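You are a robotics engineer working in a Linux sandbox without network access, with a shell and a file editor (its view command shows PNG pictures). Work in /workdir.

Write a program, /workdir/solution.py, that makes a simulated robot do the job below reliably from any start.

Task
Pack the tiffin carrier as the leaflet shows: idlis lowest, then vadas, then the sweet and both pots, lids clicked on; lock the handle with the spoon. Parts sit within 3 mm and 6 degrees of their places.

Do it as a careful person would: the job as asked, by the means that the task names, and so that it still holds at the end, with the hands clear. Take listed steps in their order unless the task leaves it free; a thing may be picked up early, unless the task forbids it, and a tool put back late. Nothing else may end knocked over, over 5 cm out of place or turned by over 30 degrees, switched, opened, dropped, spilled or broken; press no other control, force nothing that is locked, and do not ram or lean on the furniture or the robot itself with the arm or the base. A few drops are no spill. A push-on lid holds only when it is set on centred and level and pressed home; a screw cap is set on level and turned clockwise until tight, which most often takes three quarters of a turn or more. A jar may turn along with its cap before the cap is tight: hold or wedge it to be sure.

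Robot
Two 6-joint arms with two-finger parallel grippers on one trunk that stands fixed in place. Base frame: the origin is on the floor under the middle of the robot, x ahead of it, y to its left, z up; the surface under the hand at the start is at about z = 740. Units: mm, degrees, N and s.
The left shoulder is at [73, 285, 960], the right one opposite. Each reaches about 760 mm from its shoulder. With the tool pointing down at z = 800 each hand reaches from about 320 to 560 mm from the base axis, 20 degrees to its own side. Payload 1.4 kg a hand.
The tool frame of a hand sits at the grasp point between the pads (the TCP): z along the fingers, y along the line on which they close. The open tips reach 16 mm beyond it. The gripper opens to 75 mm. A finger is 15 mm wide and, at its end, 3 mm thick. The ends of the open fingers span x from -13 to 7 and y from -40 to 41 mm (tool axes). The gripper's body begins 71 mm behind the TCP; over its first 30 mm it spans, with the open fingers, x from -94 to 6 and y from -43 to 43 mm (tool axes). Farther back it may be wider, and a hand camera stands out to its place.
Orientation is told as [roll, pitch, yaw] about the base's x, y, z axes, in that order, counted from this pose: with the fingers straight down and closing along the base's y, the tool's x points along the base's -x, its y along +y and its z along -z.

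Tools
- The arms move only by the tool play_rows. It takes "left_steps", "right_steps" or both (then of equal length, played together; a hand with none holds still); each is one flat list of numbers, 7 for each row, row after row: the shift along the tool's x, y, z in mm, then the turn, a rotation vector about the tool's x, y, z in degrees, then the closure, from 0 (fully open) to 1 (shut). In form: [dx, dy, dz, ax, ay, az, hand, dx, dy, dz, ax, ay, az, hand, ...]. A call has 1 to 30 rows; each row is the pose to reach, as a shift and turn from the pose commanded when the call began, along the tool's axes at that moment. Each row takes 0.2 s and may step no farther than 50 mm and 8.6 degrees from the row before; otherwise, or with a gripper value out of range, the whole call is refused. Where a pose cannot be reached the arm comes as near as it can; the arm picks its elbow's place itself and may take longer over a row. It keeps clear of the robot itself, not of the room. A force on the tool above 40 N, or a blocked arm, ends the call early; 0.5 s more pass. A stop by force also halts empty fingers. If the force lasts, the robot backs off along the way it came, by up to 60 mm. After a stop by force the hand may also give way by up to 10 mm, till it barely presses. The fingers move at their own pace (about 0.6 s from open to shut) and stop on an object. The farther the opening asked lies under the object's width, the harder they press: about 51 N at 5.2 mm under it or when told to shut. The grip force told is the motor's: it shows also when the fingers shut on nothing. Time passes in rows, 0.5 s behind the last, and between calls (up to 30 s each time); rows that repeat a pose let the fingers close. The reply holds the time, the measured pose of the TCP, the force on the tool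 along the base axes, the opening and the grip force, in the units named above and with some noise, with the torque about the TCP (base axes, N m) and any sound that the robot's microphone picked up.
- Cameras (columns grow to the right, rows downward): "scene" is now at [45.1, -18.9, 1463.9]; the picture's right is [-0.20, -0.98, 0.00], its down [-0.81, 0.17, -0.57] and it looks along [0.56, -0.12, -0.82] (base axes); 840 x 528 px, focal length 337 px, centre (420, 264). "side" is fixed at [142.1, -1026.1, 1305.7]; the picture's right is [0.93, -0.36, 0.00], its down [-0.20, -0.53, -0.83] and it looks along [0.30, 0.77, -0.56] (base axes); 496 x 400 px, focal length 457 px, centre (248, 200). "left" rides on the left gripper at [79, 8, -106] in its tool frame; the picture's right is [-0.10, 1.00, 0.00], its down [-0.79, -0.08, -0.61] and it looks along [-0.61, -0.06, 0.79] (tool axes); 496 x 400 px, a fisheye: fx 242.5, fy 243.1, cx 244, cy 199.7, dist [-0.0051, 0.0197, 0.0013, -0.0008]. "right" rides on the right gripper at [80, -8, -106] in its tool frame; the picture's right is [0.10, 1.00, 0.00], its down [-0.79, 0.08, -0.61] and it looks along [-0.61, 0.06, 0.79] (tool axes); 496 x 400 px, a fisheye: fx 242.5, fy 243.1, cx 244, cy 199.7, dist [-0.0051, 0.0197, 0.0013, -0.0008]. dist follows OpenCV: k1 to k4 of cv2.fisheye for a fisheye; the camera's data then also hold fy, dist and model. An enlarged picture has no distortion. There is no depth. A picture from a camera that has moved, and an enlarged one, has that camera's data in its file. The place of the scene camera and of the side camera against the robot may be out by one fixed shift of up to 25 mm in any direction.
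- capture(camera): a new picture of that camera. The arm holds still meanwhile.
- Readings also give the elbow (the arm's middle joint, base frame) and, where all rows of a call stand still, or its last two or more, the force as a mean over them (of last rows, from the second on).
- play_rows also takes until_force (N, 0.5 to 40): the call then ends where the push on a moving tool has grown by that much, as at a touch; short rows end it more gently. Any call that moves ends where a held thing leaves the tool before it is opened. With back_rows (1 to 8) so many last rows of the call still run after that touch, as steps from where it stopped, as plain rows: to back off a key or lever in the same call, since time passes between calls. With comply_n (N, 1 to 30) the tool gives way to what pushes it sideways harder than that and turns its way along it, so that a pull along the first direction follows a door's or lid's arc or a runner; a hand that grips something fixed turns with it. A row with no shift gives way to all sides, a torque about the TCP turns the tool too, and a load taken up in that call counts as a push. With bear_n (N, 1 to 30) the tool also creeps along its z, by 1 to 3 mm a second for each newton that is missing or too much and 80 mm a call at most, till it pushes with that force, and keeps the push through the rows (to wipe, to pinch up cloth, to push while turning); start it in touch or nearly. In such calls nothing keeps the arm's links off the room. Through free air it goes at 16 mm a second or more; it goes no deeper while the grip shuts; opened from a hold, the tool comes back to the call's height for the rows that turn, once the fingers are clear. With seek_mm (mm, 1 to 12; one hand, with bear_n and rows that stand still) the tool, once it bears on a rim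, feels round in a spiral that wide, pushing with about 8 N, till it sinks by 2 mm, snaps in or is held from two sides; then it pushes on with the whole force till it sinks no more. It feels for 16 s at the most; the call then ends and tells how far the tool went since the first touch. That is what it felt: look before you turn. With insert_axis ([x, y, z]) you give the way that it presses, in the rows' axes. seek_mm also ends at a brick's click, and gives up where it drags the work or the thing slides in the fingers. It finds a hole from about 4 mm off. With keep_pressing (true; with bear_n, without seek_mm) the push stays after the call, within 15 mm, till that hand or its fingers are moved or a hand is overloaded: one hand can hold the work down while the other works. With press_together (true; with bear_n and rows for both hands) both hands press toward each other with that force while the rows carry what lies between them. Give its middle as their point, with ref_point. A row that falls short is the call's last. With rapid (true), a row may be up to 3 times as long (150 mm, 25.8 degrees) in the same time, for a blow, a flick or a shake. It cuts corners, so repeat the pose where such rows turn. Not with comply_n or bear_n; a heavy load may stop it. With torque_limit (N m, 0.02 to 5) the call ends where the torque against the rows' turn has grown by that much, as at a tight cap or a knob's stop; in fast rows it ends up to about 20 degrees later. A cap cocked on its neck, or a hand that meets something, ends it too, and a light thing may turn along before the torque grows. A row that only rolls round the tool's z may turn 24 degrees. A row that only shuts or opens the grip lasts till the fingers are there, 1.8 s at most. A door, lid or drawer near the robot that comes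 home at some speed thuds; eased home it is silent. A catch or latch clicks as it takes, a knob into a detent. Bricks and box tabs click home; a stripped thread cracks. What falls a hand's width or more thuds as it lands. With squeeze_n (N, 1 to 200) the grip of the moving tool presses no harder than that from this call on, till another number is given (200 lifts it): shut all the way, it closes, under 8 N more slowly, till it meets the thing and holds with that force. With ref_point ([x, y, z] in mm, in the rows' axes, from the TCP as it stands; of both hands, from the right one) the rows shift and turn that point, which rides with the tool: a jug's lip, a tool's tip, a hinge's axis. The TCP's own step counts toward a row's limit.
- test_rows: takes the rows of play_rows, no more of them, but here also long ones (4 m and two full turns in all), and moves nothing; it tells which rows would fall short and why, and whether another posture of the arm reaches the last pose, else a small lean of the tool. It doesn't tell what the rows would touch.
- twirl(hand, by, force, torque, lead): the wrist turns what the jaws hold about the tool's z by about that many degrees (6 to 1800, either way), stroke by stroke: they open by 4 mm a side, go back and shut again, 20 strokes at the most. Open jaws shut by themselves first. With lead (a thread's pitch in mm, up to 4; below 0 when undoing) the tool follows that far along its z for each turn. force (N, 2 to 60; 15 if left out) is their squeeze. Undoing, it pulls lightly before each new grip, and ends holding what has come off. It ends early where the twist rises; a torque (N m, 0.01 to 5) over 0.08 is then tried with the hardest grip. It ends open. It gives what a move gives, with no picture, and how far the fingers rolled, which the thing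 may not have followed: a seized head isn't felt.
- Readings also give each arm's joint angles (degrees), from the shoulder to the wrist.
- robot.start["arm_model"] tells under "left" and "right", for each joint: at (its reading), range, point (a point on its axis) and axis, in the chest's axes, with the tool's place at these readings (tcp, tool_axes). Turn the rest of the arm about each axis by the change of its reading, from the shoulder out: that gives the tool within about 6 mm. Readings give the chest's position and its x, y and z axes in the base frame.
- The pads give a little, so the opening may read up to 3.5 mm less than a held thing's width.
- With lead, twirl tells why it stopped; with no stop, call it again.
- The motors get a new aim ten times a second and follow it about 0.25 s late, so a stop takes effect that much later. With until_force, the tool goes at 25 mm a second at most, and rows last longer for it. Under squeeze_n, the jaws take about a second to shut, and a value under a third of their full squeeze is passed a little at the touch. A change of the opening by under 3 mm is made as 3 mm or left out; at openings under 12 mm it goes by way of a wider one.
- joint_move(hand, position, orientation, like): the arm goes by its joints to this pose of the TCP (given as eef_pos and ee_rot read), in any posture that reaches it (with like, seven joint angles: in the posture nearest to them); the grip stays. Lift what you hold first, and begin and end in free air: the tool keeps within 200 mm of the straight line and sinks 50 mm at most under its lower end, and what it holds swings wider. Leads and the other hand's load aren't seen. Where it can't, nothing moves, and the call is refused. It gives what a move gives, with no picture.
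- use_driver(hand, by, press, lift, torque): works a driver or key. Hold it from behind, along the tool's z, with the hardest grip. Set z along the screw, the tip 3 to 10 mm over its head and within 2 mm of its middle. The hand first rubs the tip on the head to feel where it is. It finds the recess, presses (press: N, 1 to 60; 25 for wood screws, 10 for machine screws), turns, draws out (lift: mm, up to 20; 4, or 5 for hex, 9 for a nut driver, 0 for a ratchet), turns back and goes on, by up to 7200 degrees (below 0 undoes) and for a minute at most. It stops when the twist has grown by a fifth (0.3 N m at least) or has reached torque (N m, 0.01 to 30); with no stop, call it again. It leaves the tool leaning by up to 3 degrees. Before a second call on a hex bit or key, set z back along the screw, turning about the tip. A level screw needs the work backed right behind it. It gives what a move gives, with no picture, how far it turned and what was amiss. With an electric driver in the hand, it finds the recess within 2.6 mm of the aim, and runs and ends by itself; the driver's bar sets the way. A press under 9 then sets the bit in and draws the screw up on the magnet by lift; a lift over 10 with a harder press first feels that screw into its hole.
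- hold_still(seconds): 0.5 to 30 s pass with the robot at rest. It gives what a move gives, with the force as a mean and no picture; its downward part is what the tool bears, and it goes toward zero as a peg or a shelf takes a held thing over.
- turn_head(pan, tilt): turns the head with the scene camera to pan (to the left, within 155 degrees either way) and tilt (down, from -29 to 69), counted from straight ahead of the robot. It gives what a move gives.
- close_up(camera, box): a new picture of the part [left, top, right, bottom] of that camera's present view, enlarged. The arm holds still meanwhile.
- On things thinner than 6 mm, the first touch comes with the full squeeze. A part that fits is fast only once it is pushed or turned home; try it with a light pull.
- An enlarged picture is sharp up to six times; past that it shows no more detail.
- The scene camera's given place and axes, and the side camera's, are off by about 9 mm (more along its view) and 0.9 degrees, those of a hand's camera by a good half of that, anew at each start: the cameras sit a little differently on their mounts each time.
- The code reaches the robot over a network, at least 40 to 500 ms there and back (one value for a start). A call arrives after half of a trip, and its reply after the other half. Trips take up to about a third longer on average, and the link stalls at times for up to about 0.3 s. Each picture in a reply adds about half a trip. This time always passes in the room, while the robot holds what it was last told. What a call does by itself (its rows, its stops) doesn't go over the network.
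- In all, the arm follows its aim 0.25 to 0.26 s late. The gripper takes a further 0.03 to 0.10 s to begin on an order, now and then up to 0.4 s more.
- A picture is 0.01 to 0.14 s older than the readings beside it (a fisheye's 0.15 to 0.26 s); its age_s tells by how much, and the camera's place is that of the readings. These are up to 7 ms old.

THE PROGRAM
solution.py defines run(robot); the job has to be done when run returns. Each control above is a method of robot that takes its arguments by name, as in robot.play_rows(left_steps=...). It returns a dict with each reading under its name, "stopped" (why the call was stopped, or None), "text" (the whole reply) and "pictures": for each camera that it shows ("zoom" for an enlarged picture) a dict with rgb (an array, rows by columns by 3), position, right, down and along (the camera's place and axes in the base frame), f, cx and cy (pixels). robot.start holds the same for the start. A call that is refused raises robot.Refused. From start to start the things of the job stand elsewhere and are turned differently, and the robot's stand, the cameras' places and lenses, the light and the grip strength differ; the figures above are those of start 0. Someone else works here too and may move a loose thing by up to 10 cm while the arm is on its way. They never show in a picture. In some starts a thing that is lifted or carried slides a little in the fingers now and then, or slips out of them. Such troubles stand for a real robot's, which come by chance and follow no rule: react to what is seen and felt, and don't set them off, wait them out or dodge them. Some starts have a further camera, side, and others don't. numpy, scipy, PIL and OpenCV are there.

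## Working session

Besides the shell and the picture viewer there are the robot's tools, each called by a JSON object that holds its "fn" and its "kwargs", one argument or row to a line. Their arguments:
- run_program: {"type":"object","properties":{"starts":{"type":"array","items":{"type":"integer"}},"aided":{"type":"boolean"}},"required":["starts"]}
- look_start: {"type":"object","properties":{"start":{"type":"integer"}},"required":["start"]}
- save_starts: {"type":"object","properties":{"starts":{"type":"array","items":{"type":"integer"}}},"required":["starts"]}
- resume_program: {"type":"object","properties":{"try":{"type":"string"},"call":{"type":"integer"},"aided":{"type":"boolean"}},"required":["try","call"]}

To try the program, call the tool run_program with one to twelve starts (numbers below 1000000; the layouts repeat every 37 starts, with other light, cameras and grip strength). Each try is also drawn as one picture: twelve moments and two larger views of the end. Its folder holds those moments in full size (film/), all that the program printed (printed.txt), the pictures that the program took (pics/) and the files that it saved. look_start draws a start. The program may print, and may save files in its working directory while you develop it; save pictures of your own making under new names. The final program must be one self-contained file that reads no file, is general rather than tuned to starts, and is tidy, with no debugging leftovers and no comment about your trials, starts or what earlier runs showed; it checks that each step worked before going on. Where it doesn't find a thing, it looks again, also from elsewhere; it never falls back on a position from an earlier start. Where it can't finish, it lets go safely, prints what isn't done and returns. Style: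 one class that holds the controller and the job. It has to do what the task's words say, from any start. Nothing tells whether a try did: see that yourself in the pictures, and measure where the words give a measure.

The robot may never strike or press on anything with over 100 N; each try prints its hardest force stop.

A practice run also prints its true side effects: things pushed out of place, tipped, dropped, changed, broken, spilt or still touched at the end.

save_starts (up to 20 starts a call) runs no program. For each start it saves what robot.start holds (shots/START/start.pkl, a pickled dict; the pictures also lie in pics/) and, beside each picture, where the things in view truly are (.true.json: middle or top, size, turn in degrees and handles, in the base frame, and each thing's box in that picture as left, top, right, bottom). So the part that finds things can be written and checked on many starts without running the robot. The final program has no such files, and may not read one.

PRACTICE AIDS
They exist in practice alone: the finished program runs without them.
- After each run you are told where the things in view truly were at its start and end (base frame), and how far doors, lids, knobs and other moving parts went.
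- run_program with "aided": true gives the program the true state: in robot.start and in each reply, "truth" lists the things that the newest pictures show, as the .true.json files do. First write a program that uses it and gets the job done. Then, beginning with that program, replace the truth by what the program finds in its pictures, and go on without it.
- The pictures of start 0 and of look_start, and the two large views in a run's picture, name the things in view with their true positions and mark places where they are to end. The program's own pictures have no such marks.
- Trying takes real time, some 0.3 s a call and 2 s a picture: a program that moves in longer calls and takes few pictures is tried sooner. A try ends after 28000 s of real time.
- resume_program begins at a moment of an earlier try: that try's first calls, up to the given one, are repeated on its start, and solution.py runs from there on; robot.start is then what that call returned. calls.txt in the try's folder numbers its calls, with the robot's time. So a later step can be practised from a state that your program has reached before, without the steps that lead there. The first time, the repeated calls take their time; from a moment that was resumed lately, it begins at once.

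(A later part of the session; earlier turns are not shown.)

```bash
cd /workdir; cat src/b_shapes.py src/c_parts.py
```

```text
# ---------------------------------------------------------------- shapes
# A part's origin lies under its middle. Its outline is what the cameras match: fixed edges, and
# convex "bodies" whose silhouette depends on the view. Its solids are what hides and collides.

PLANES = 22
# Colour directions in which a thing stands out against what lies round it.
BRIGHT, DARK, BLUE, ORANGE, YELLOW, EITHER = map(np.array, (
    (0.1, 0.4, 0.5), (-0.6, -0.3, -0.1), (-0.6, 0.0, 0.6), (0.8, -0.5, -0.3), (0.5, 0.6, -0.6), (0.0, 0.0, 0.0)))


def circle(radius, z, count=40, centre=(0, 0), stretch=1.0):
    angles = np.arange(count) * 2 * np.pi / count
    return np.c_[centre[0] + stretch * radius * np.cos(angles), centre[1] + radius * np.sin(angles),
                 np.full(count, float(z))]


def lathe(profile, count=40):
    return np.vstack([circle(radius, z, count) for radius, z in profile])


def cushion(radius, height, shoulder):
    """Profile of a round cake; shoulder is the share of the radius that curves."""
    angles = np.linspace(-1, 1, 13) * np.pi / 2
    return list(zip(radius * (1 - shoulder + shoulder * np.cos(angles)), height / 2 * (1 + np.sin(angles))))


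def box(xs, ys, zs):
    return np.array(list(product(xs, ys, zs)), float)


def rectangle(x0, x1, y0, y1, z):
    return np.array([[x0, y0, z], [x1, y0, z], [x1, y1, z], [x0, y1, z]], float)


def face(corners, tone=BRIGHT, normal=UP, hole=False, skip=(), weight=1.0):
    """Edges round a flat convex face, as rows: start, end, outward, facing, tone, weight."""
    corners = np.asarray(corners, float)
    ends = np.roll(corners, -1, axis=0)
    outward = unit(np.cross(ends - corners, normal))
    outward *= np.sign(((corners - corners.mean(0)) * outward).sum(1))[:, None] * (-1 if hole else 1)
    rows = np.c_[corners, ends, outward, np.tile(np.r_[normal, tone, weight], (len(corners), 1))]
    return np.delete(rows, list(skip), axis=0)


def half_turned(rows):
    """Points or edges, turned by half a turn about z."""
    signs = np.r_[np.tile([-1, -1, 1], 4), 1, 1, 1, 1]
    return rows * signs[:rows.shape[1]]


def both_ends(items):
    return items + [half_turned(item) for item in items]


def wall(inner, outer, z0, z1, count=20):
    rings = [circle(r, z, count) for r in (inner, outer) for z in (z0, z1)]
    return [np.array([ring[(i + k) % count] for ring in rings for k in (0, 1)]) for i in range(count)]


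def planes_of(corners):
    """A convex solid as a fixed number of half-spaces."""
    return np.resize(np.unique(ConvexHull(corners).equations.round(3), axis=0), (PLANES, 4))


def skin_of(corners, step=4.0):
    """Points all over a convex solid's surface."""
    points = []
    for a, b, c in corners[ConvexHull(corners).simplices]:
        n = int(max(np.linalg.norm(b - a), np.linalg.norm(c - a), np.linalg.norm(c - b)) / step) + 1
        u, v = np.tril_indices(n + 1)
        points.append(a + np.outer(u - v, b - a) / n + np.outer(v, c - a) / n)
    points = np.vstack([corners] + points)
    return points[np.unique((points / (0.6 * step)).round(), axis=0, return_index=True)[1]]


def moved_planes(T, planes):
    normals = planes[..., :3] @ T[:3, :3].T
    return np.concatenate([normals, (planes[..., 3] - normals @ T[:3, 3])[..., None]], -1)


# ---------------------------------------------------------------- the gripper, in the tool's axes
# One finger is given with its pad at y = 0; the other is its mirror image.

FINGER_SECTIONS = [box((back, 6.5), (0, thick), (z,)) for z, back, thick in (
    (15, -5.4, 2.8), (-11.6, -28.8, 7.6), (-26, -41, 13.6), (-40, -57, 19.5), (-50, -95, 22.5), (-68, -95, 24))]
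FINGER = [np.vstack(pair) for pair in zip(FINGER_SECTIONS, FINGER_SECTIONS[1:])]
PALM = [box((-94, 6), (-43, 43), (-68, -84)), box((-94, -72), (-20, 20), (-83, -105)),
        np.vstack([circle(29, z, 12, (-44, 0)) for z in (-83, -205)])]
CAMERA_ARM = [box((-16, 75), (-12, 12), (-125, -108)), box((68, 106), (-22, 22), (-136, -98))]
FINGER_PLANES, PALM_PLANES = (np.array([planes_of(solid) for solid in solids]) for solids in (FINGER, PALM))
MIRROR = np.array([1, -1, 1])


def gripper_planes(gap):
    finger = moved_planes(pose((0, gap / 2, 0)), FINGER_PLANES)
    return np.concatenate([finger, finger * np.r_[MIRROR, 1], PALM_PLANES])


def gripper_corners(gap):
    finger = np.vstack(FINGER_SECTIONS) + [0, gap / 2, 0]
    return np.vstack([finger, finger * MIRROR] + PALM + CAMERA_ARM)


def finger_outline(gap):
    """The edges of the fingers that their own camera sees sharply."""
    tip, knee, root = [5.25, 2.79, 14.04], [5.31, 7.64, -13.2], [5.19, 22.3, -48.17]
    pad, corner, back = [4.47, 0.25, 14.84], [-8.26, -0.28, 11.44], [-42.4, 1.54, -26.94]
    rows = np.array([np.r_[a, b, outward, 0, 0, 0, DARK, 1] for a, b, outward in (
        (tip, knee, (0, 1, 0)), (knee, root, (0, 1, 0)), (pad, corner, (0, -1, 0)), (corner, back, (0, -1, 0)),
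        (tip, pad, UP))])
    rows[:, [1, 4]] += gap / 2
    return SimpleNamespace(edges=np.vstack([rows, rows * np.r_[np.tile(MIRROR, 4), 1, 1, 1, 1]]), bodies=[],
                           growth=0.1, off_tone=0.0)


class DistanceField:
    """How far points are from a set of convex solids, up to a range."""
    RANGE = 40.0

    def __init__(self, solids, step):
        corners = np.vstack(solids)
        self.low, self.high, self.step = corners.min(0) - self.RANGE, corners.max(0) + self.RANGE, step
        grid = np.stack(np.meshgrid(*map(np.arange, self.low, self.high + step, [step] * 3), indexing="ij"), -1)
        planes = np.array([planes_of(solid) for solid in solids])
        flat = np.array([(planes[..., :3] @ layer.reshape(-1, 3).T + planes[..., 3:]).max(1).min(0)
                         for layer in grid]).reshape(grid.shape[:3])
        self.values = np.where(flat > 0, np.maximum(flat, (ndimage.distance_transform_edt(flat > 0) - 1) * step), flat)

    def nearest(self, points):
        points = points[((points > self.low) & (points < self.high)).all(1)]
        return ndimage.map_coordinates(self.values, ((points - self.low) / self.step).T, order=1).min(initial=self.RANGE)


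GRIPPER_SKIN = np.vstack([skin_of(solid, 12) for solid in PALM + CAMERA_ARM + [
    np.vstack(FINGER_SECTIONS[::3]) * [1, side, 1] + [0, side * FULL_GAP / 4, 0] for side in (-1, 1)]])
BALL = unit([point for point in box(*[np.linspace(-1, 1, 5)] * 3) if np.abs(point).max() == 1])
FORK_GAP = 13.0  # the opening with which two fingertips push a round thing
FORK = np.array([(skin_of(FINGER[0], 1.2) + [0, FORK_GAP / 2, 0]) * side for side in (1, MIRROR)])


# ---------------------------------------------------------------- the parts of the carrier and the things round it

TABLE = 740.0
TIN_HEIGHT, TIN_PITCH, TIN_FLOOR, BASE_FLOOR = 52.0, 46.0, 2.5, 4.0
UPRIGHT_X, UPRIGHT_TOP = 61.0, 186.0
CAP_SEAT, LID_SEAT, HANDLE_SEAT, SPOON_SEAT = 22.0, 142.0, 166.0, 168.5
SOFT = 6.0  # newtons that food may be squeezed with
SPOON_HOME, SPOON_TIP, SPOON_NECK = 18.6, 97.0, -53.0
# Places in a tin, whose x runs from upright to upright.
BACK, FRONT_LEFT, FRONT_RIGHT = np.array([[0, 30, TIN_FLOOR], [-26, -15, TIN_FLOOR], [26, -15, TIN_FLOOR]])


def marked(colour, height, *patches, yaws=(0,), ignored=(), inland=12):
    """What a thing shows from above: patches of a colour at a height, to be tried at these turns."""
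    return SimpleNamespace(colour=colour, height=height, patches=patches, yaws=yaws, ignored=ignored, inland=inland)


def part(solids, mark, count=1, period=0, edges=(), bodies=(), skin=None, grips=(), width=0.0, opening=0.0,
         least_gap=None, squeeze=40.0, growth=0.35, off_tone=0.0, pinch=None):
    """period: degrees after which it looks the same (0: round). width, opening and squeeze belong to its grips."""
    corners = np.vstack(solids)
    if pinch is not None:
        grips = [pinch.grip(tilt, side, 0) for tilt in (0, 10, 18, 26, 32, 38, 44, 50, 54)
                 for side in range(-pinch.side, pinch.side + 1, 4)]
    skin = np.vstack([skin_of(solid) for solid in solids]) if skin is None else skin
    return SimpleNamespace(
        planes=np.array([planes_of(solid) for solid in solids]), mark=mark, count=count, period=period,
        edges=np.vstack(list(edges) + [np.zeros((0, 16))]), bodies=bodies, skin=skin, grips=list(grips),
        width=width, least_gap=width - 7 if least_gap is None else least_gap, opening=opening,
        squeeze=squeeze, growth=growth, off_tone=off_tone, pinch=pinch, height=corners[:, 2].max(),
        radius=np.hypot(*corners[:, :2].T).max(), breadth=corners[:, 1].max(),
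        spun=period and len(mark.yaws) == 1,
        footprint=corners[ConvexHull(corners[:, :2]).vertices] * [1, 1, 0])


def grip(point, pad, yaw, tilt, side=0.0):
    """The tool's pose that brings the pads' point (x, z) to a point of a part."""
    R = aimed(yaw, tilt, side)
    return pose(point - R @ [pad[0], 0, pad[1]], R)


def pinched(height, pad, play, side=0):
    """How a round thing is held: at a height, by a point of the pads give or take, and how far askew at most."""
    return SimpleNamespace(play=play, side=side,
                           grip=lambda tilt, askew, off: grip(height * UP, (pad[0] + off, pad[1]), 0, tilt, askew))


def frame_shape():
    inner, outer, half, head, shoulder = UPRIGHT_X - 1.35, UPRIGHT_X + 1.35, 8.6, 4.9, 179.4
    upright = np.vstack([box((inner, outer), (-half, half), (8, shoulder)), box((inner, outer), (-head, head), (UPRIGHT_TOP,))])
    top = [face(rectangle(inner, outer, -head, head, UPRIGHT_TOP), skip=[0, 2], weight=3)]
    for sign, x in ((-1, inner), (1, outer)):
        slope = [[inner, sign * head, UPRIGHT_TOP], [outer, sign * head, UPRIGHT_TOP],
                 [outer, sign * half, shoulder], [inner, sign * half, shoulder]]
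        eye = [[x, -5.1, 170.7], [x, 5.1, 170.7], [x, 5.1, 177.1], [x, -5.1, 177.1]]
        top += [face(slope, EITHER, unit([0, sign * (UPRIGHT_TOP - shoulder), half - head]), skip=[0, 2], weight=2),
                face(eye, EITHER, np.array([sign, 0, 0]), weight=2)]
    return part(both_ends([upright]) + [lathe([(62, 0), (62, 2)], 20)], marked("steel", 4, circle(61, 0)), period=180,
                edges=[face(circle(62.6, 3.6))] + both_ends(top), bodies=[(b, EITHER, 0.4) for b in both_ends([upright])],
                skin=np.vstack([skin_of(b) for b in both_ends([upright])] + [circle(62.6, 4, 60)]),
                grips=[grip(np.array([UPRIGHT_X, 0, 165]), (-3, 2), yaw, tilt)
                       for yaw in (90, -90, 0, 180) for tilt in (0, 15, 30, 42, 54)],
                width=17, least_gap=-1, opening=42)


def tin_shape():
    lugs = both_ends([box((57, 67), (y - 1.5, y + 1.5), (30, 43)) for y in (-11.35, 11.35)])
    tops = both_ends([face(rectangle(60, 67.2, y - 1.6, y + 1.6, 43), skip=[3], weight=2) for y in (-11.35, 11.35)])
    rings = [circle(56.7, z, 110 if z > 50 else 60) for z in (TIN_HEIGHT, 45, 38, 30, 22, 15, 8)]
    return part(wall(56.5, 57, 0, 50) + [lathe([(56, 0), (56, 1)], 20)], marked("steel", TIN_HEIGHT, circle(56, 0)),
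                count=3, period=180, edges=tops + [face(circle(55.6, 51.7, 60), hole=True, weight=0.6)],
                bodies=[(lathe([(57.75, 49.6), (57.45, TIN_HEIGHT)]), BRIGHT, 1)], off_tone=0.35,
                skin=np.vstack(rings + [skin_of(lug, 6) for lug in lugs]),
                grips=[grip(57 * along(at) + TIN_HEIGHT * UP, (-8, -7), at + way, tilt)
                       for at in (40, 55, 70, 80, 90, 100, 110, 125, 140) for way in (90, -90)
                       for tilt in (0, 12, 22, 32, 42, 52, 60)],
                width=3, least_gap=-1, opening=26)


def handle_shape():
    bar = lathe([(6.1, -45.7), (7.1, -44.2), (7.1, 44.2), (6.1, 45.7)], 16)[:, ::-1] + 42 * UP
    slot = face(rectangle(UPRIGHT_X - 2.5, UPRIGHT_X + 2.5, -9.4, 9.4, 4.6), hole=True, weight=2)
    return part([box((-69, 69), (-13.7, 13.7), (0, 3)), lathe([(7, -46), (7, 46)], 12)[:, ::-1] + 42 * UP],
                marked("black", 42, rectangle(-44, 44, -6, 6, 0), yaws=range(0, 180, 5)), period=180,
                edges=[face(rectangle(-69.1, 69.1, -13.8, 13.8, 4.6))] + both_ends([slot]), bodies=[(bar, DARK, 0.7)],
                grips=[grip(42 * UP, (-2, 5), 0, tilt, side) for tilt in (0, 10, 20, 30, 40) for side in (0, -15, 15)],
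                width=14, opening=40)


def spoon_shape():
    stem = np.array([[SPOON_NECK, -4.1], [91, -4.1], [SPOON_TIP, -2], [SPOON_TIP, 2], [91, 4.1], [SPOON_NECK, 4.1]])
    bowl = np.vstack([circle(15 * np.cos(a), 5.9 + 1.7 * np.sin(a), 32, (-74.8, 0), 22 / 15) for a in (-0.8, 0, 0.8)])
    return part([box((SPOON_NECK, SPOON_TIP), (-4, 4), (3, 5)), np.vstack([circle(14, z, 16, (-75, 0), 1.5) for z in (2, 5)])],
                marked("steel", 16, np.c_[stem, np.zeros(6)], circle(14, 0, 16, (-75, 0), 1.5), yaws=range(0, 360, 5)),
                period=360,
                edges=[face(np.c_[stem, np.full(6, 5.4)], skip=[5])], bodies=[(bowl, BRIGHT, 0.7)],
                grips=[grip(np.array([-25, 0, 3.5]), (1, 13), yaw, tilt) for yaw in (0, 180) for tilt in (0, 10, 20, 30)],
                width=8, opening=30)


def cake_shape(radius, height, shoulder, colour, tone, off_tone):
    return part([lathe([(radius - 3, 3), (radius - 3, height - 4)], 16)], marked(colour, height / 2, circle(radius - 3, 0)),
                count=3, bodies=[(lathe(cushion(radius, height, shoulder)), tone, 1)],
                skin=lathe(cushion(radius, height, shoulder)[4::2], 32),
                pinch=pinched(11, (1.5, 12.5), 1.5, 8), width=47.2, opening=64, squeeze=SOFT, growth=0.4, off_tone=off_tone)


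def leaflet_shape():
    sheet = np.vstack([box((0, 8), (-215, 215), (0,)), box((150, 200), (-215, 215), (0, 265))])
    foot = marked("steel", 0, rectangle(0, 50, -213, 213, 0), yaws=range(-60, 61, 4),
                  ignored=[rectangle(40, 90, -250, 250, 0)], inland=60)
    return part([sheet], foot, period=360, skin=skin_of(sheet, 14))


SHAPES = {
    "frame": frame_shape(), "tin": tin_shape(), "handle": handle_shape(), "spoon": spoon_shape(),
    "idli": cake_shape(23.8, 23, 0.54, "steel", BRIGHT, 0.85), "vada": cake_shape(23.8, 21, 0.48, "fried", ORANGE, 0.0),
    "lid": part([lathe([(57, 0), (57, 6)], 20), lathe([(10, 6), (10, 23)], 12)], marked("steel", 8, circle(57, 0)),
                edges=[face(circle(58.3, 7.5)), face(circle(11.1, 23.7, 16), EITHER)],
                skin=np.vstack([circle(r, 7.5, int(r * 1.4)) for r in (58, 45, 32, 20)] + [lathe([(11, 15), (11, 24)], 16)]),
                pinch=pinched(16.5, (1, 11), 0), width=22, opening=48),
    "pot": part([lathe([(20, 0), (20, 28)], 16)], marked("chutney", 26, circle(16, 0)), count=2,
                edges=[face(circle(21.6, 29.6))], skin=lathe([(21, 10), (21, 20), (21, 30)], 32),
                pinch=pinched(23, (0, 10), 4.5), width=42, opening=60, squeeze=12),
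    "cap": part([lathe([(22, 0), (22, 9)], 16)], marked("blue", 8, circle(21, 0)), count=2,
                bodies=[(lathe([(23.7, 0), (23.7, 9.7), (22.9, 10.5)]), BLUE, 1)],
                skin=np.vstack([lathe([(23.3, 1), (23.3, 10)], 32), circle(12, 10, 12)]),
                pinch=pinched(5.5, (1.5, 13), 3), width=46, opening=64, squeeze=8),
    "laddoo": part([lathe([(19, 3), (19, 27)], 16)], marked("orange", 26, circle(16, 0)),
                   bodies=[(lathe([(19.5, 14), (20, 19), (19.3, 25.5), (14.5, 30.5), (8, 35.5)]), YELLOW, 1)],
                   skin=lathe([(21, 6), (23.5, 16), (19.5, 25), (10, 35)], 32),
                   pinch=pinched(16, (1, 10.5), 2.5), width=46.8, opening=64, squeeze=SOFT, growth=0.5),
    "tray": part([box((-88, 88), (-130, 130), (0, 2))], marked("green", 8, rectangle(-86, 86, -128, 128, 0), yaws=range(0, 180, 5)),
                 period=180,
                 skin=np.vstack([skin_of(box(xs, ys, (10, 11)), 8) for xs, ys in (
                     ((-88, -84), (-130, 130)), ((84, 88), (-130, 130)), ((-88, 88), (-130, -126)), ((-88, 88), (126, 130)))])),
    "rest": part([box((-62, 62), (-17, 17), (0, 5))], None, count=0),
    "leaflet": leaflet_shape(),
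}
```

```bash
cd /workdir; cat src/g_control.py
```

```text
# ---------------------------------------------------------------- the robot and its job

class Trouble(Exception):
    """A step did not work."""


def raised(T, height):
    return shifted(T, height * UP)


def strayed(A, B):
    """How far two poses are apart, in millimetres or degrees."""
    way = to_vector(inverse(A) @ B)
    return max(np.linalg.norm(way[:3]), np.linalg.norm(way[3:]))


def turns_of(shape):
    """The turns after which a shape looks the same."""
    return [pose(yaw=yaw) for yaw in np.arange(0, 360, shape.period or 10)]


class TiffinPacker:
    PARKED = {"left": [70, -10, 105, 70, 0, 0], "right": [-85, -10, 105, 70, 0, 0]}
    HEAD_POSES = ((-15, 55), (-38, 58), (8, 58))
    FREE, ROOMY, TRIES = 1e3, 19.0, 5

    def __init__(self, robot):
        self.robot, self.world, self.things, self.buried = robot, Estimate(), [], set()
        self.arms, self.cameras, self.lenses, self.mounts, self.command = {}, {}, {}, {}, {}
        self.held = dict.fromkeys(HANDS)
        self.closure = dict.fromkeys(HANDS, 0.0)
        self.lead = {hand: np.zeros(6) for hand in HANDS}
        self.fields = DistanceField(FINGER, 1.5), DistanceField(PALM + CAMERA_ARM, 3.0)
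        self.reply, self.view, self.tins = robot.start, None, []
        self.frame, self.frame_place, self.current, self.fallen = None, None, None, None
        for hand in HANDS:
            shoulder = self.world.add(Body(pose(SHOULDER[hand])), [10, 5, 5, 0.5, 0.8, 0.2])
            self.arms[hand] = self.world.add(Arm(shoulder), np.r_[Arm.OFFSET, Arm.PLAY])
            self.lenses[hand], self.command[hand] = robot.start["pictures"][hand], self.reading(hand)
            self.mounts[hand] = inverse(self.reading(hand)) @ camera_pose(self.lenses[hand])
            self.cameras[hand] = self.world.add(Body(self.mounts[hand], self.arms[hand]), [6, 6, 6, 0.45, 0.45, 0.45])
        self.cameras["scene"] = self.world.add(Body(np.eye(4)), np.ones(6))
        self.take_in(robot.start)

    # ------------------------------------------------------------ moving

    def reading(self, hand):
        R = Rotation.from_euler("xyz", self.reply[hand + "_ee_rot"], degrees=True).as_matrix()
        return pose(self.reply[hand + "_eef_pos"], R @ TOOL_DOWN)

    def take_in(self, reply):
        self.reply = reply
        for hand, arm in self.arms.items():
            self.world.move_arm(arm, joints_for(shifted(self.reading(hand), -SHOULDER[hand])))
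            arm.gap = reply[hand + "_finger_gap"]

    def joints(self, hand, T):
        """What the joints read when the tool truly is at T."""
        arm = self.arms[hand]
        return joints_for(inverse(arm.parent.pose) @ T) - arm.offsets

    def play(self, hand, path, shake=False, **options):
        """Moves the tool through true poses, a row for each; returns whether it ran to the end.

        A dying shake at the end frees the joints from their friction. What the tool is then still
        short by is sag, and the command leads by that from there on.
        """
        lead, aims = self.lead[hand], [self.command[hand]]
        joints = [self.joints(hand, pose(T[:3, 3] + lead[:3], from_vector(lead)[:3, :3] @ T[:3, :3])) for T in path]
        for q in joints + (list(joints[-1] + SHAKE) if shake else []):
            aim, last = shifted(arm_chain(np.clip(q, JOINT_LOW - 3, JOINT_HIGH + 3))[0], SHOULDER[hand]), aims[-1]
            count = steps_between(last, aim, 45, 8)
            aims += [blend(last, aim, (i + 1) / count) for i in range(count)]
        if not self.send(hand, aims[1:], options):
            return False
        if shake:
            T, arm = path[-1], self.arms[hand]
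            short = np.r_[T[:3, 3] - arm.position, to_vector(T @ inverse(arm.pose))[3:]]
            self.lead[hand] = np.clip(lead + 0.6 * np.clip(short, -3, 3), -LEAD_LIMIT, LEAD_LIMIT)
        return True

    def send(self, hand, aims, options, alarms=0):
        """Plays commanded poses, as many in one call as it takes."""
        while aims:
            count = 30 if steps_between(self.command[hand], aims[:30][-1], self.FREE, 60) == 1 else 20
            rows = [np.r_[to_vector(inverse(self.command[hand]) @ aim), self.closure[hand]] for aim in aims[:count]]
            self.take_in(self.robot.play_rows(**{hand + "_steps": np.ravel(rows).tolist()}, **options))
            stopped = self.reply["stopped"]
            self.command[hand] = self.reading(hand) if stopped or "bear_n" in options else aims[len(rows) - 1]
            self.check_hold(hand)
            if stopped:
                if "left the tool" not in stopped or alarms > 2:
                    return False
                nearest = np.argmin([strayed(self.command[hand], aim) for aim in aims[:count]])
                return self.send(hand, aims[nearest:], options, alarms + 1)
            aims = aims[count:]
        return True

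    def check_hold(self, hand):
        thing = self.held[hand]
        if thing is not None and (self.arms[hand].gap < thing.shape.least_gap or self.reply[hand + "_finger_force"] < 0.6):
            self.let_go(hand)
            self.fallen = hand, thing
            raise Trouble(f"the {thing.kind} slipped out of the fingers")

    def glide(self, hand, T, step=12.0, **options):
        """Moves in a straight line, by so many millimetres a row."""
        start = self.arms[hand].pose
        count = steps_between(start, T, step, 4)
        return self.play(hand, [blend(start, T, (i + 1) / count) for i in range(count)], **options)

    def miss(self, hand, T):
        """How far the tool is from a pose, in millimetres and degrees; height counts less."""
        arm = self.arms[hand]
        return np.linalg.norm(np.r_[(T[:3, 3] - arm.position) * [1, 1, 0.6], to_vector(inverse(arm.pose) @ T)[3:]])

    def reach(self, hand, T, within=1.0, step=8.0, tries=3):
        """Goes straight to a pose and comes to rest there; returns how far off it is in the end."""
        lead = self.lead[hand]
        for _ in range(tries):
            if self.miss(hand, T) < within:
                break
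            self.glide(hand, T, step, shake=True)
        if self.miss(hand, T) > 3:
            self.lead[hand] = lead
        return self.miss(hand, T)

    def feel(self, hand, T, step=5.0):
        """Goes straight to a pose, giving up at a firm touch; returns whether it got there."""
        for _ in range(4):
            miss = self.miss(hand, T)
            if miss < 4 or self.glide(hand, T, step, until_force=7):
                break
            if self.miss(hand, T) > miss - 1.5:
                return False
        return self.reach(hand, T, 1.5, tries=2) < 3

    def set_gap(self, hand, gap, **options):
        """Works the fingers while the arm's command stays as it is."""
        self.closure[hand] = float(np.clip(1 - gap / FULL_GAP, 0, 1))
        self.send(hand, [self.command[hand]] * 2, options)

    def let_go(self, hand):
        thing, self.held[hand] = self.held[hand], None
        if thing is not None:
            self.world.attach(thing, None)

    # ------------------------------------------------------------ keeping clear

    def links(self, hand, q):
        """Balls that cover the forearm and the wrist: their middles and radii."""
        arm = self.arms[hand]
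        _, (_, _, elbow, pitch, wrist, _), axes = arm_chain(q + arm.offsets)
        middles = np.vstack([np.linspace(elbow, pitch, 7), wrist, wrist + 65 * axes[4]])
        return moved(arm.parent.pose, middles), np.array([50] * 7 + [42, 45])

    def things_skin(self, without=(), near=None):
        """Points on the things that stand about."""
        points = np.vstack([np.zeros((0, 3))] + [
            moved(thing.pose, thing.shape.skin) for thing in self.things if thing not in without
            and thing not in self.held.values() and (thing not in self.buried or thing.kind == "tin")])
        return points if near is None else points[np.linalg.norm((points - near)[:, :2], axis=1) < 330]

    def obstacles(self, hand):
        """Points on all that the hand must not touch, the other arm and its load included."""
        other = HANDS[hand == "left"]
        middles, radii = self.links(other, self.arms[other].read)
        load = self.held[other]
        return np.vstack([self.things_skin(), (middles[:, None] + radii[:, None, None] * BALL).reshape(-1, 3),
                          moved(self.arms[other].pose, GRIPPER_SKIN)] + ([moved(load.pose, load.shape.skin)] if load else []))

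    def clearance(self, hand, T, gap, points, own=None, floor=-np.inf):
        """The least room round the arm in mm, with nearness to a joint's stop counted in.

        own are points that only the fingers may touch. Stops early once the room is under floor.
        """
        q = self.joints(hand, T)
        corners = moved(T, gripper_corners(gap))
        heights = corners[:, 2] - TABLE
        room = min(3 * (joint_margin(q) - 1), 30 * heights[:48].min(), heights[48:].min() - 2,
                   np.hypot(*(corners - SHOULDER[hand])[:, :2].T).min() - 100)
        if room <= max(floor, 0):
            return room
        local = moved(inverse(T), points)
        room = min(room, self.fields[0].nearest(np.c_[local[:, 0], np.abs(local[:, 1]) - gap / 2, local[:, 2]]))
        if room <= floor:
            return room
        if own is not None:
            points, local = np.vstack([points, own]), np.vstack([local, moved(inverse(T), own)])
        middles, radii = self.links(hand, q)
        tall = points[points[:, 2] > (middles[:, 2] - radii).min() - 30][::2]
        return min(room, self.fields[1].nearest(local) - 1,
                   (cdist(middles, tall).min(1, initial=self.FREE) - radii).min())

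    def room_along(self, hand, poses, gap, points, own=None, floor=-np.inf):
        room = np.inf
        for T in poses:
            room = min(room, self.clearance(hand, T, gap, points, own, floor))
            if room <= floor:
                break
        return room

    def room_for(self, hand):
        """A function that tells the room round a hand and its load at a pose."""
        arm, load, points = self.arms[hand], self.held[hand], self.obstacles(hand)
        tree = cKDTree(points)

        def room(T):
            free = self.clearance(hand, T, arm.gap, points)
            if load is None or free < 0:
                return free
            skin = moved(T @ load.local, load.shape.skin[::1 + len(load.shape.skin) // 200])
            return min(free, tree.query(skin, distance_upper_bound=40)[0].min() - 1, skin[:, 2].min() - TABLE)
        return room

    def way_out(self, hand, T, room):
        """The best straight way from a pose to one with room round it, as poses 10 mm apart."""
        level, first, options = np.array([1, 1, 0]), room(T), []
        backward = unit(T[:3, 0] * level), unit((SHOULDER[hand] - T[:3, 3]) * level)
        for way in [UP] + [unit(UP + share * back) for share in (0.35, 0.9, 2.5) for back in backward]:
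            path, rooms = [T], [first]
            while len(path) < 22 and min(first, 0) - 1 < rooms[-1] < self.ROOMY:
                path.append(shifted(T, 10 * len(path) * way))
                rooms.append(room(path[-1]))
            least = min(rooms[1:] or rooms)
            options.append((min(least, first, 12) + 0.4 * min(rooms[-1], self.ROOMY) - 0.03 * len(path), path))
            if rooms[-1] >= self.ROOMY and least > min(first, 12) - 1:
                break
        return max(options, key=lambda option: option[0])[1]

    def routes(self, hand, *ends):
        """Ways from one pose to another, the short ones first, as lists of poses about 20 mm or 5 degrees apart."""
        shoulder = self.arms[hand].parent.position
        start, end = (to_polar(shifted(T, -shoulder)) for T in ends)

        def within_reach(v, height, radius=np.inf):
            v = np.r_[v[0], min(v[1], radius), max(v[2], height), v[3:]]
            while v[1] > 250:
                q = self.joints(hand, shifted(from_polar(v), shoulder))
                if q[2] > JOINT_LOW[2] + 7 and q[3] < JOINT_HIGH[3] - 7:
                    break
                v[1] -= 8
            return v

        top = max(start[2], end[2])
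        corners = [[]] + [[within_reach(start, top + rise), within_reach(end, top + rise)] for rise in (0, 40, 90)]
        for height, radius in product((-60, 10, 55, 110), (np.inf, 380, 300)):
            corners.append([within_reach(start, height), within_reach(start, height, radius),
                            within_reach(end, height, radius), within_reach(end, height)])
        for vias in corners:
            path = []
            for a, b in zip([start] + vias, vias + [end]):
                count = max(steps_between(from_polar(a), from_polar(b), 20, 5), int(np.abs(b - a)[[0, 3]].max() / 5))
                path += list(np.linspace(a, b, count + 1)[1:]) if np.abs(b - a).max() > 0.01 else []
            yield [shifted(from_polar(v), shoulder) for v in path or [end]]

    def travel(self, hand, goal, enter=True):
        """Goes to a pose by a way that keeps the hand and its load clear of everything.

        Tight places are left and entered slowly and in a straight line; without enter it stops before that.
        """
        arm, load, room = self.arms[hand], self.held[hand], self.room_for(hand)
        out, into = self.way_out(hand, arm.pose, room), self.way_out(hand, goal, room)[::-1]

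        def lowest(T):
            return min(T[2, 3] - 15, np.inf if load is None else (T @ load.local)[2, 3]) - TABLE

        ends = [(T[:3, 3], room(T), lowest(T)) for T in (out[-1], into[0])]
        best, best_spare = None, -14.0
        for path in self.routes(hand, out[-1], into[0]):
            spare = np.inf
            for T in path:
                away = [np.linalg.norm(T[:3, 3] - at) for at, _, _ in ends]
                need = min([22] + [0.7 * end[1] + 0.1 * way for way, end in zip(away, ends)])
                height = min([62] + [end[2] - 3 + 0.4 * way for way, end in zip(away, ends)])
                free = room(T)
                spare = min(spare, free - need if free > 2 else -np.inf, 0.15 * (lowest(T) - height))
                if spare <= best_spare:
                    break
            if spare > best_spare:
                best, best_spare = path, spare
            if spare >= 0:
                break
        if best is None:
            raise Trouble(f"no clear way for the {hand} arm")
        path = out[1:] + [blend(out[-1], best[0], 0.4)] + best[:-1] + [blend(([out[-1]] + best)[-2], best[-1], 0.6)]
        if not self.play(hand, path + into[:1] + (into if enter else into[:1])):
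            raise Trouble(f"the {hand} arm was stopped on its way: {self.reply['stopped']}")

    def park(self, hand):
        arm = self.arms[hand]
        if np.abs(arm.read - self.PARKED[hand]).max() > 6:
            self.travel(hand, arm.parent.pose @ arm_chain(self.PARKED[hand] + arm.offsets)[0])

    def make_way(self, hand):
        """Takes the other arm out of this one's room."""
        self.park(HANDS[hand == "left"])
```

```bash
cd /workdir; cat src/f_world.py src/h_look.py
```

```text
# ---------------------------------------------------------------- what is known, and how well

class Body:
    """Something with a pose that is known against its parent (None: the robot's base)."""
    size = 6

    def __init__(self, local, parent=None, kind=None):
        self.local, self.parent, self.kind, self.shape = local, parent, kind, SHAPES.get(kind)
        self.slots = None

    @property
    def pose(self):
        return self.local if self.parent is None else self.parent.pose @ self.local

    @property
    def position(self):
        return self.pose[:3, 3]

    def motions(self):
        return twists(self.pose)

    def correct(self, change):
        self.local = self.local @ from_vector(change)


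class Arm(Body):
    """A tool whose joints are off their readings by a lasting and a passing error each."""
    size = 12
    OFFSET = np.array([1.0, 2.2, 2.4, 2.7, 1.5, 2.0])
    PLAY = np.array([0.15, 0.15, 0.12, 0.2, 0.2, 0.15])
    PLAY_RANGE, PLAY_STROKE = 150.0, 30.0

    def __init__(self, shoulder):
        super().__init__(np.eye(4), shoulder)
        self.errors, self.read, self.gap = np.zeros(12), np.zeros(6), FULL_GAP

    @property
    def offsets(self):
        return self.errors[:6] + self.errors[6:]

    def motions(self):
        _, points, axes = arm_chain(self.read + self.offsets)
        return twists(self.parent.pose) @ np.tile(np.c_[np.cross(points, axes) * DEG, axes].T, 2)

    def correct(self, change=0.0):
        self.errors += change
        self.local = arm_chain(self.read + self.offsets)[0]


class Estimate:
    """One Kalman filter over the arms' errors, the cameras' mounts and the poses of all things."""

    def __init__(self):
        self.bodies, self.covariance = [], np.zeros((0, 0))

    def add(self, body, sigmas):
        body.slots = slice(len(self.covariance), len(self.covariance) + body.size)
        self.covariance = np.pad(self.covariance, (0, body.size))
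        self.bodies.append(body)
        self.loosen(body, sigmas)
        return body

    def loosen(self, body, sigmas):
        self.covariance[body.slots, body.slots] += np.diag(np.square(sigmas, dtype=float))

    def jacobian(self, body, against):
        """How the state moves a body against another one, in the first body's axes."""
        J = np.zeros((6, len(self.covariance)))
        for link, sign in ((body, 1), (against, -1)):
            while link is not None:
                J[:, link.slots] += sign * link.motions()
                link = link.parent
        return twists(inverse(body.pose)) @ J

    def spread(self, body, against):
        J = self.jacobian(body, against)
        return J @ self.covariance @ J.T + 1e-6 * np.eye(6)

    def update(self, body, against, change, information):
        """Takes in that the body's pose against the other is best changed so, by this much evidence."""
        link, spread = self.covariance @ self.jacobian(body, against).T, self.spread(body, against)
        step = link @ np.linalg.solve(spread, change)
        self.covariance -= link @ np.linalg.solve(np.eye(6) + information @ spread, information) @ link.T
        self.covariance = (self.covariance + self.covariance.T) / 2
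        for each in self.bodies:
            each.correct(step[each.slots])

    def constrain(self, body, against, local, sigmas):
        """Takes in that the body has about this pose against the other."""
        information, spread = np.diag(1 / np.square(sigmas, dtype=float)), self.spread(body, against)
        miss = to_vector(inverse(body.pose) @ (local if against is None else against.pose @ local))
        self.update(body, against, np.linalg.solve(np.eye(6) + spread @ information, spread @ information @ miss),
                    information)

    def transform(self, slots, rows):
        self.covariance[slots] = rows @ self.covariance
        self.covariance[:, slots] = self.covariance @ rows.T

    def put(self, body, local, sigmas, parent=None):
        """Forgets what was known of the body and starts anew from this pose."""
        self.covariance[body.slots] = self.covariance[:, body.slots] = 0
        body.local, body.parent = local, parent
        self.loosen(body, sigmas)

    def rename(self, body, symmetry):
        """Counts a symmetric body's pose from other axes."""
        self.transform(body.slots, twists(inverse(symmetry)) @ np.eye(len(self.covariance))[body.slots])
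        body.local = body.local @ symmetry

    def attach(self, body, parent):
        """From now on the body moves with this parent."""
        self.transform(body.slots, self.jacobian(body, parent))
        body.local, body.parent = body.pose if parent is None else inverse(parent.pose) @ body.pose, parent

    def move_arm(self, arm, read):
        """New joint readings: the farther the joints went, the more their passing errors change."""
        keep = np.exp(-np.abs(read - arm.read).sum() / arm.PLAY_RANGE - np.abs(read - arm.read) / arm.PLAY_STROKE)
        keep = np.r_[np.ones(6), keep]
        self.transform(arm.slots, np.eye(len(self.covariance))[arm.slots] * keep[:, None])
        self.loosen(arm, np.r_[np.zeros(6), arm.PLAY] * np.sqrt(1 - keep ** 2))
        arm.read, arm.errors = read, arm.errors * keep
        arm.correct()

    # ------------------------------------------------------------ looking

    def picture(self, camera, centre=None, half=0.0):
        """A whole picture, or one enlarged to half millimetres round a point."""
        if centre is None:
            lens = self.robot.capture(camera=camera)["pictures"][camera]
        else:
            whole, point = self.lenses[camera], moved(inverse(self.cameras[camera].pose), centre)
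            size = np.array(whole["rgb"].shape[1::-1], float)
            reach = np.clip(half * whole["f"] / np.linalg.norm(point), size[1] / 12, 0.36 * size[1])
            reach = reach * np.array([size[0] / size[1] if camera == "scene" else 1, 1])
            middle = np.clip(project(whole, point)[0], reach + 1, size - reach - 1)
            lens = self.robot.close_up(camera=camera, box=np.r_[middle - reach, middle + reach].tolist())["pictures"]["zoom"]
        if camera in HANDS:
            read = camera_pose(lens) @ inverse(self.mounts[camera])
            self.world.move_arm(self.arms[camera], joints_for(shifted(read, -SHOULDER[camera])))
        return smoothed(lens)

    def screens(self, camera):
        """The solids that can hide things, in a camera's axes."""
        into = inverse(self.cameras[camera].pose)
        planes = [moved_planes(into @ arm.pose, gripper_planes(arm.gap)) for arm in self.arms.values()]
        planes += [moved_planes(into @ thing.pose, thing.shape.planes) for thing in self.things
                   if thing not in self.buried and np.linalg.norm(thing.position - self.cameras[camera].position) < (
                       2000 if camera == "scene" else 520)]
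        return np.concatenate(planes)

    def measure(self, camera, lens, body, shape, screens, least=0.42):
        """Matches one shape in a picture and takes in the result, if it is convincing.

        Where a thing fits poorly, tries whether it has been nudged or has slid in the fingers.
        """
        eye = self.cameras[camera]

        def attempt():
            fit = match(lens, shape, inverse(eye.pose) @ body.pose, self.world.spread(body, eye), screens)
            return fit if fit and fit.line.share > 0.22 and fit.score > least and fit.surprise < 36 else None

        best = attempt()
        if body.kind and (best is None or best.score < 0.62 or best.surprise > 14):
            known = self.world.covariance.copy()
            self.world.loosen(self.frame if body in self.tins else body,
                              [5, 5, 4, 4, 4, 5] if body in self.held.values() else [6, 6, 0.2, 0.1, 0.1, 5])
            wider = attempt()
            if wider and wider.score > (max(best.score + 0.08 * (best.surprise < 14), 0.5) if best else 0.55):
                best = wider
            else:
                self.world.covariance = known
        if best:
            self.world.update(body, eye, best.change, best.information)
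        return best

    def look(self, camera, things, centre=None, half=0.0):
        """Takes a picture and measures these things in it, in turn; returns those that were found."""
        lens, screens = self.picture(camera, centre, half), self.screens(camera)
        return [thing for thing in things if self.measure(camera, lens, thing, thing.shape, screens)]

    def look_at(self, camera, thing):
        """Looks closely at one thing; returns whether it is there."""
        middle = moved(thing.pose, 0.5 * thing.shape.height * UP)
        doubt = np.sqrt(np.trace(self.world.spread(thing, self.cameras[camera])[:3, :3]))
        half = np.hypot(thing.shape.radius, 0.5 * thing.shape.height) + 22 + 2 * doubt
        lens, screens = self.picture(camera, middle, half), self.screens(camera)
        if not self.measure(camera, lens, thing, thing.shape, screens):
            return False
        if thing.shape.spun and thing.parent is None:
            yaw, gain = best_turn(lens, thing.shape, inverse(self.cameras[camera].pose) @ thing.pose)
            if abs(yaw) > 5 and gain > 0.06:
                self.world.rename(thing, pose(yaw=yaw))
                self.world.loosen(thing, [2, 2, 0, 0, 0, 3])
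                self.measure(camera, lens, thing, thing.shape, screens)
        return True

    def loose(self, *kinds):
        """The things of these kinds that are not yet packed."""
        return [thing for thing in self.things if thing.kind in kinds and thing.parent is None]

    def rest_on(self, thing, support, height, within=0.3):
        """Takes in that a thing stands level at this height on the table (None) or on another thing."""
        local = thing.pose if support is None else inverse(support.pose) @ thing.pose
        self.world.constrain(thing, support, pose(np.r_[local[:2, 3], height], yaw=heading(local[:, 0])),
                             [self.FREE, self.FREE, within, within / 2, within / 2, self.FREE])

    def turn_head(self, pan, tilt):
        self.take_in(self.robot.turn_head(pan=pan, tilt=tilt))
        self.lenses["scene"] = self.picture("scene")
        self.world.put(self.cameras["scene"], camera_pose(self.lenses["scene"]), [14, 14, 14, 0.8, 0.8, 0.8])

    def sightings(self, kinds):
        """Finds things of these kinds on the table, each place once, the surest first: kind, pose, picture."""
        eye = self.cameras["scene"].pose
        self.view = PlanView(self.picture("scene"), eye)
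        zooms, trials = [], []
        for kind in kinds:
            shape = SHAPES[kind]
            spare = 5 - shape.count if kind in ("tin", "lid", "frame") else 3 * (kind in ("handle", "spoon"))
            for score, T in self.view.candidates(shape.mark, shape.count + spare):
                if not shape.grips:
                    trials.append((2 + score, kind, T, None))
                    continue
                T = raised(T, {"spoon": 11, "idli": 4, "vada": 4}.get(kind, 0))
                middle = moved(T, shape.mark.height * UP)
                zoom = next((lens for at, lens in zooms if np.linalg.norm(project(lens, moved(inverse(eye), middle))
                                                                        - at) < 120), None)
                if zoom is None:
                    zoom = self.picture("scene", middle, 200)
                    zooms.append((project(zoom, moved(inverse(eye), middle)), zoom))
                fit, T = recognise(zoom, eye, shape, T)
                if fit > 0.4 and not (self.tins and np.linalg.norm((T[:3, 3] - self.frame.position)[:2]) < 75):
                    trials.append((fit + 0.3 * score, kind, T, zoom))
        found = []
        for _, kind, T, zoom in sorted(trials, key=lambda trial: -trial[0]):
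            room = SHAPES[kind].count - sum(thing.kind == kind and thing.parent is not None for thing in self.things)
            sight = unit(T[:3, 3] + SHAPES[kind].mark.height * UP - eye[:3, 3])
            if sum(kind == other[0] for other in found) < room and all(
                    np.linalg.norm(sight - other[3]) > 0.025 or not (zoom and other[2]) for other in found):
                found.append((kind, T, zoom, sight))
        return [each[:3] for each in found]

    def survey(self, kinds):
        """Brings the list of things up to date with the head camera; returns the things it saw."""
        for hand in HANDS:
            self.park(hand)
        eye, seen = self.cameras["scene"], []
        sightings = self.sightings(kinds)
        apart = lambda thing, T: np.linalg.norm((thing.position - T[:3, 3])[:2])
        for kind, T, zoom in sorted(sightings, key=lambda s: min((apart(t, s[1]) for t in self.loose(s[0])), default=0)):
            known = [thing for thing in self.loose(kind) if thing not in seen]
            thing = min(known, key=lambda thing: apart(thing, T), default=None)
            if thing is None:
                thing = self.world.add(Body(T, kind=kind), np.ones(6))
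                self.things.append(thing)
            seen.append(thing)
            if known and zoom is None:
                continue
            self.world.put(thing, inverse(eye.pose) @ T, [8, 8, 8, 2, 2, 3], eye)
            self.world.attach(thing, None)
            self.stand(thing)
            if zoom is not None:
                self.measure("scene", zoom, thing, thing.shape, ())
        return seen

    def stand(self, thing):
        """Takes in at what height a loose thing stands: on the table, on the tray or on the spoon's rest."""
        height = 0.0
        for below in self.loose("tray", "rest"):
            local = moved(inverse(below.pose), thing.position)
            if below is not thing and (np.abs(local[:2]) < below.shape.footprint[:, :2].max(0)).all():
                height = {"tray": 4.0, "rest": 11.0}[below.kind]
        if thing.kind == "spoon" and not self.loose("rest"):
            height = 11.0
        self.rest_on(thing, None, TABLE + height, 0.6 if height else 0.25)

    def find_all(self):
        """Finds every thing of the job, from other places of the head if need be."""
        kinds = sorted((kind for kind, shape in SHAPES.items() if shape.count), key=lambda kind: bool(SHAPES[kind].grips))
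        for pan, tilt in self.HEAD_POSES:
            self.turn_head(pan, tilt)
            self.survey(kinds)
            missing = [kind for kind in kinds if len(self.loose(kind)) < SHAPES[kind].count]
            if not missing:
                self.frame = self.loose("frame")[0]
                rest = self.world.add(Body(self.loose("spoon")[0].pose @ pose((17, 0, -11)), kind="rest"), np.zeros(6))
                self.things.append(rest)
                return
        raise Trouble("did not find: " + ", ".join(missing))

    def find_again(self, thing):
        alike = ("tin", "lid") if self.tins else ("tin", "lid", "frame")
        kinds = alike if thing.kind in alike else (thing.kind,)
        for attempt, (pan, tilt) in enumerate(self.HEAD_POSES):
            if attempt:
                self.turn_head(pan, tilt)
            if thing in self.survey(kinds):
                return
        raise Trouble(f"lost the {thing.kind}")

    def find_stack(self):
        """Finds the frame with its tins again, should it have been moved."""
        for hand in HANDS:
            self.park(hand)
        top = ([self.tins[-1]] + [thing for thing in self.things if thing.kind == "lid" and thing.parent])[-1]
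        for doubt in (0, 30):
            self.world.loosen(self.frame, [doubt, doubt, 0, 0, 0, 0])
            if self.look_at("scene", top) and self.look_at("scene", self.frame):
                return
        raise Trouble("lost the carrier")

    def viewpoint(self, hand, centre, ways, distances, avoid=np.zeros((0, 3))):
        """The tool pose with most room from which the camera sees a point along one of these ways."""
        points, mount, options = np.vstack([self.obstacles(hand), avoid]), self.cameras[hand].local, []
        azimuth = heading(centre - SHOULDER[hand])
        for way, distance, off_axis, yaw in product(ways, distances, (6, 18), range(-90, 91, 15)):
            sight, across = turn(1, -off_axis) @ UP, along(azimuth + yaw + 90)
            R = Rotation.align_vectors([unit(way), across], [sight, (0, 1, 0)], [np.inf, 1])[0].as_matrix()
            T = pose(centre - distance * unit(way) - R @ mount[:3, 3], R)
            options.append((0.03 * abs(yaw) + 0.02 * distance + 0.01 * self.miss(hand, T), T))
        best, best_value = None, -np.inf
        for cost, T in sorted(options, key=lambda option: option[0]):
            room = min(self.clearance(hand, T, self.arms[hand].gap, points), 25) if 25 - cost > best_value else 0
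            if room > 8 and room - cost > best_value:
                best, best_value = T, room - cost
        if best is None:
            raise Trouble(f"no place for the {hand} camera to look from")
        return best

    def calibrate(self, hand):
        """Learns how the camera sits on the hand and how far the joints are off their readings."""
        arm, inward = self.arms[hand], -20 if hand == "left" else 10
        self.make_way(hand)
        for i, (swing, yaw, tilt, side) in enumerate(((0, 0, 8, 0), (0, 60, 20, 0), (0, -60, 5, 0), (10, 0, 30, 20))):
            polar = [inward + swing, 340 + 3 * tilt, 35, yaw, tilt, side]
            self.travel(hand, shifted(from_polar(polar), SHOULDER[hand]))
            if i < 3:
                self.set_gap(hand, (18, 45, 72)[i])
                lens = self.picture(hand, moved(arm.pose, [-8, 0, -5]), 30 + 0.8 * arm.gap)
                self.measure(hand, lens, arm, finger_outline(arm.gap), (), least=0.5)
            near = [thing for thing in self.things if thing.shape.grips
                    and np.linalg.norm(thing.position - self.cameras[hand].position) < 520]
            rank = {"tin": 0, "lid": 0, "cap": 1, "laddoo": 1, "frame": 1, "handle": 2}
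            self.look(hand, sorted(near, key=lambda thing: rank.get(thing.kind, 3)))
```

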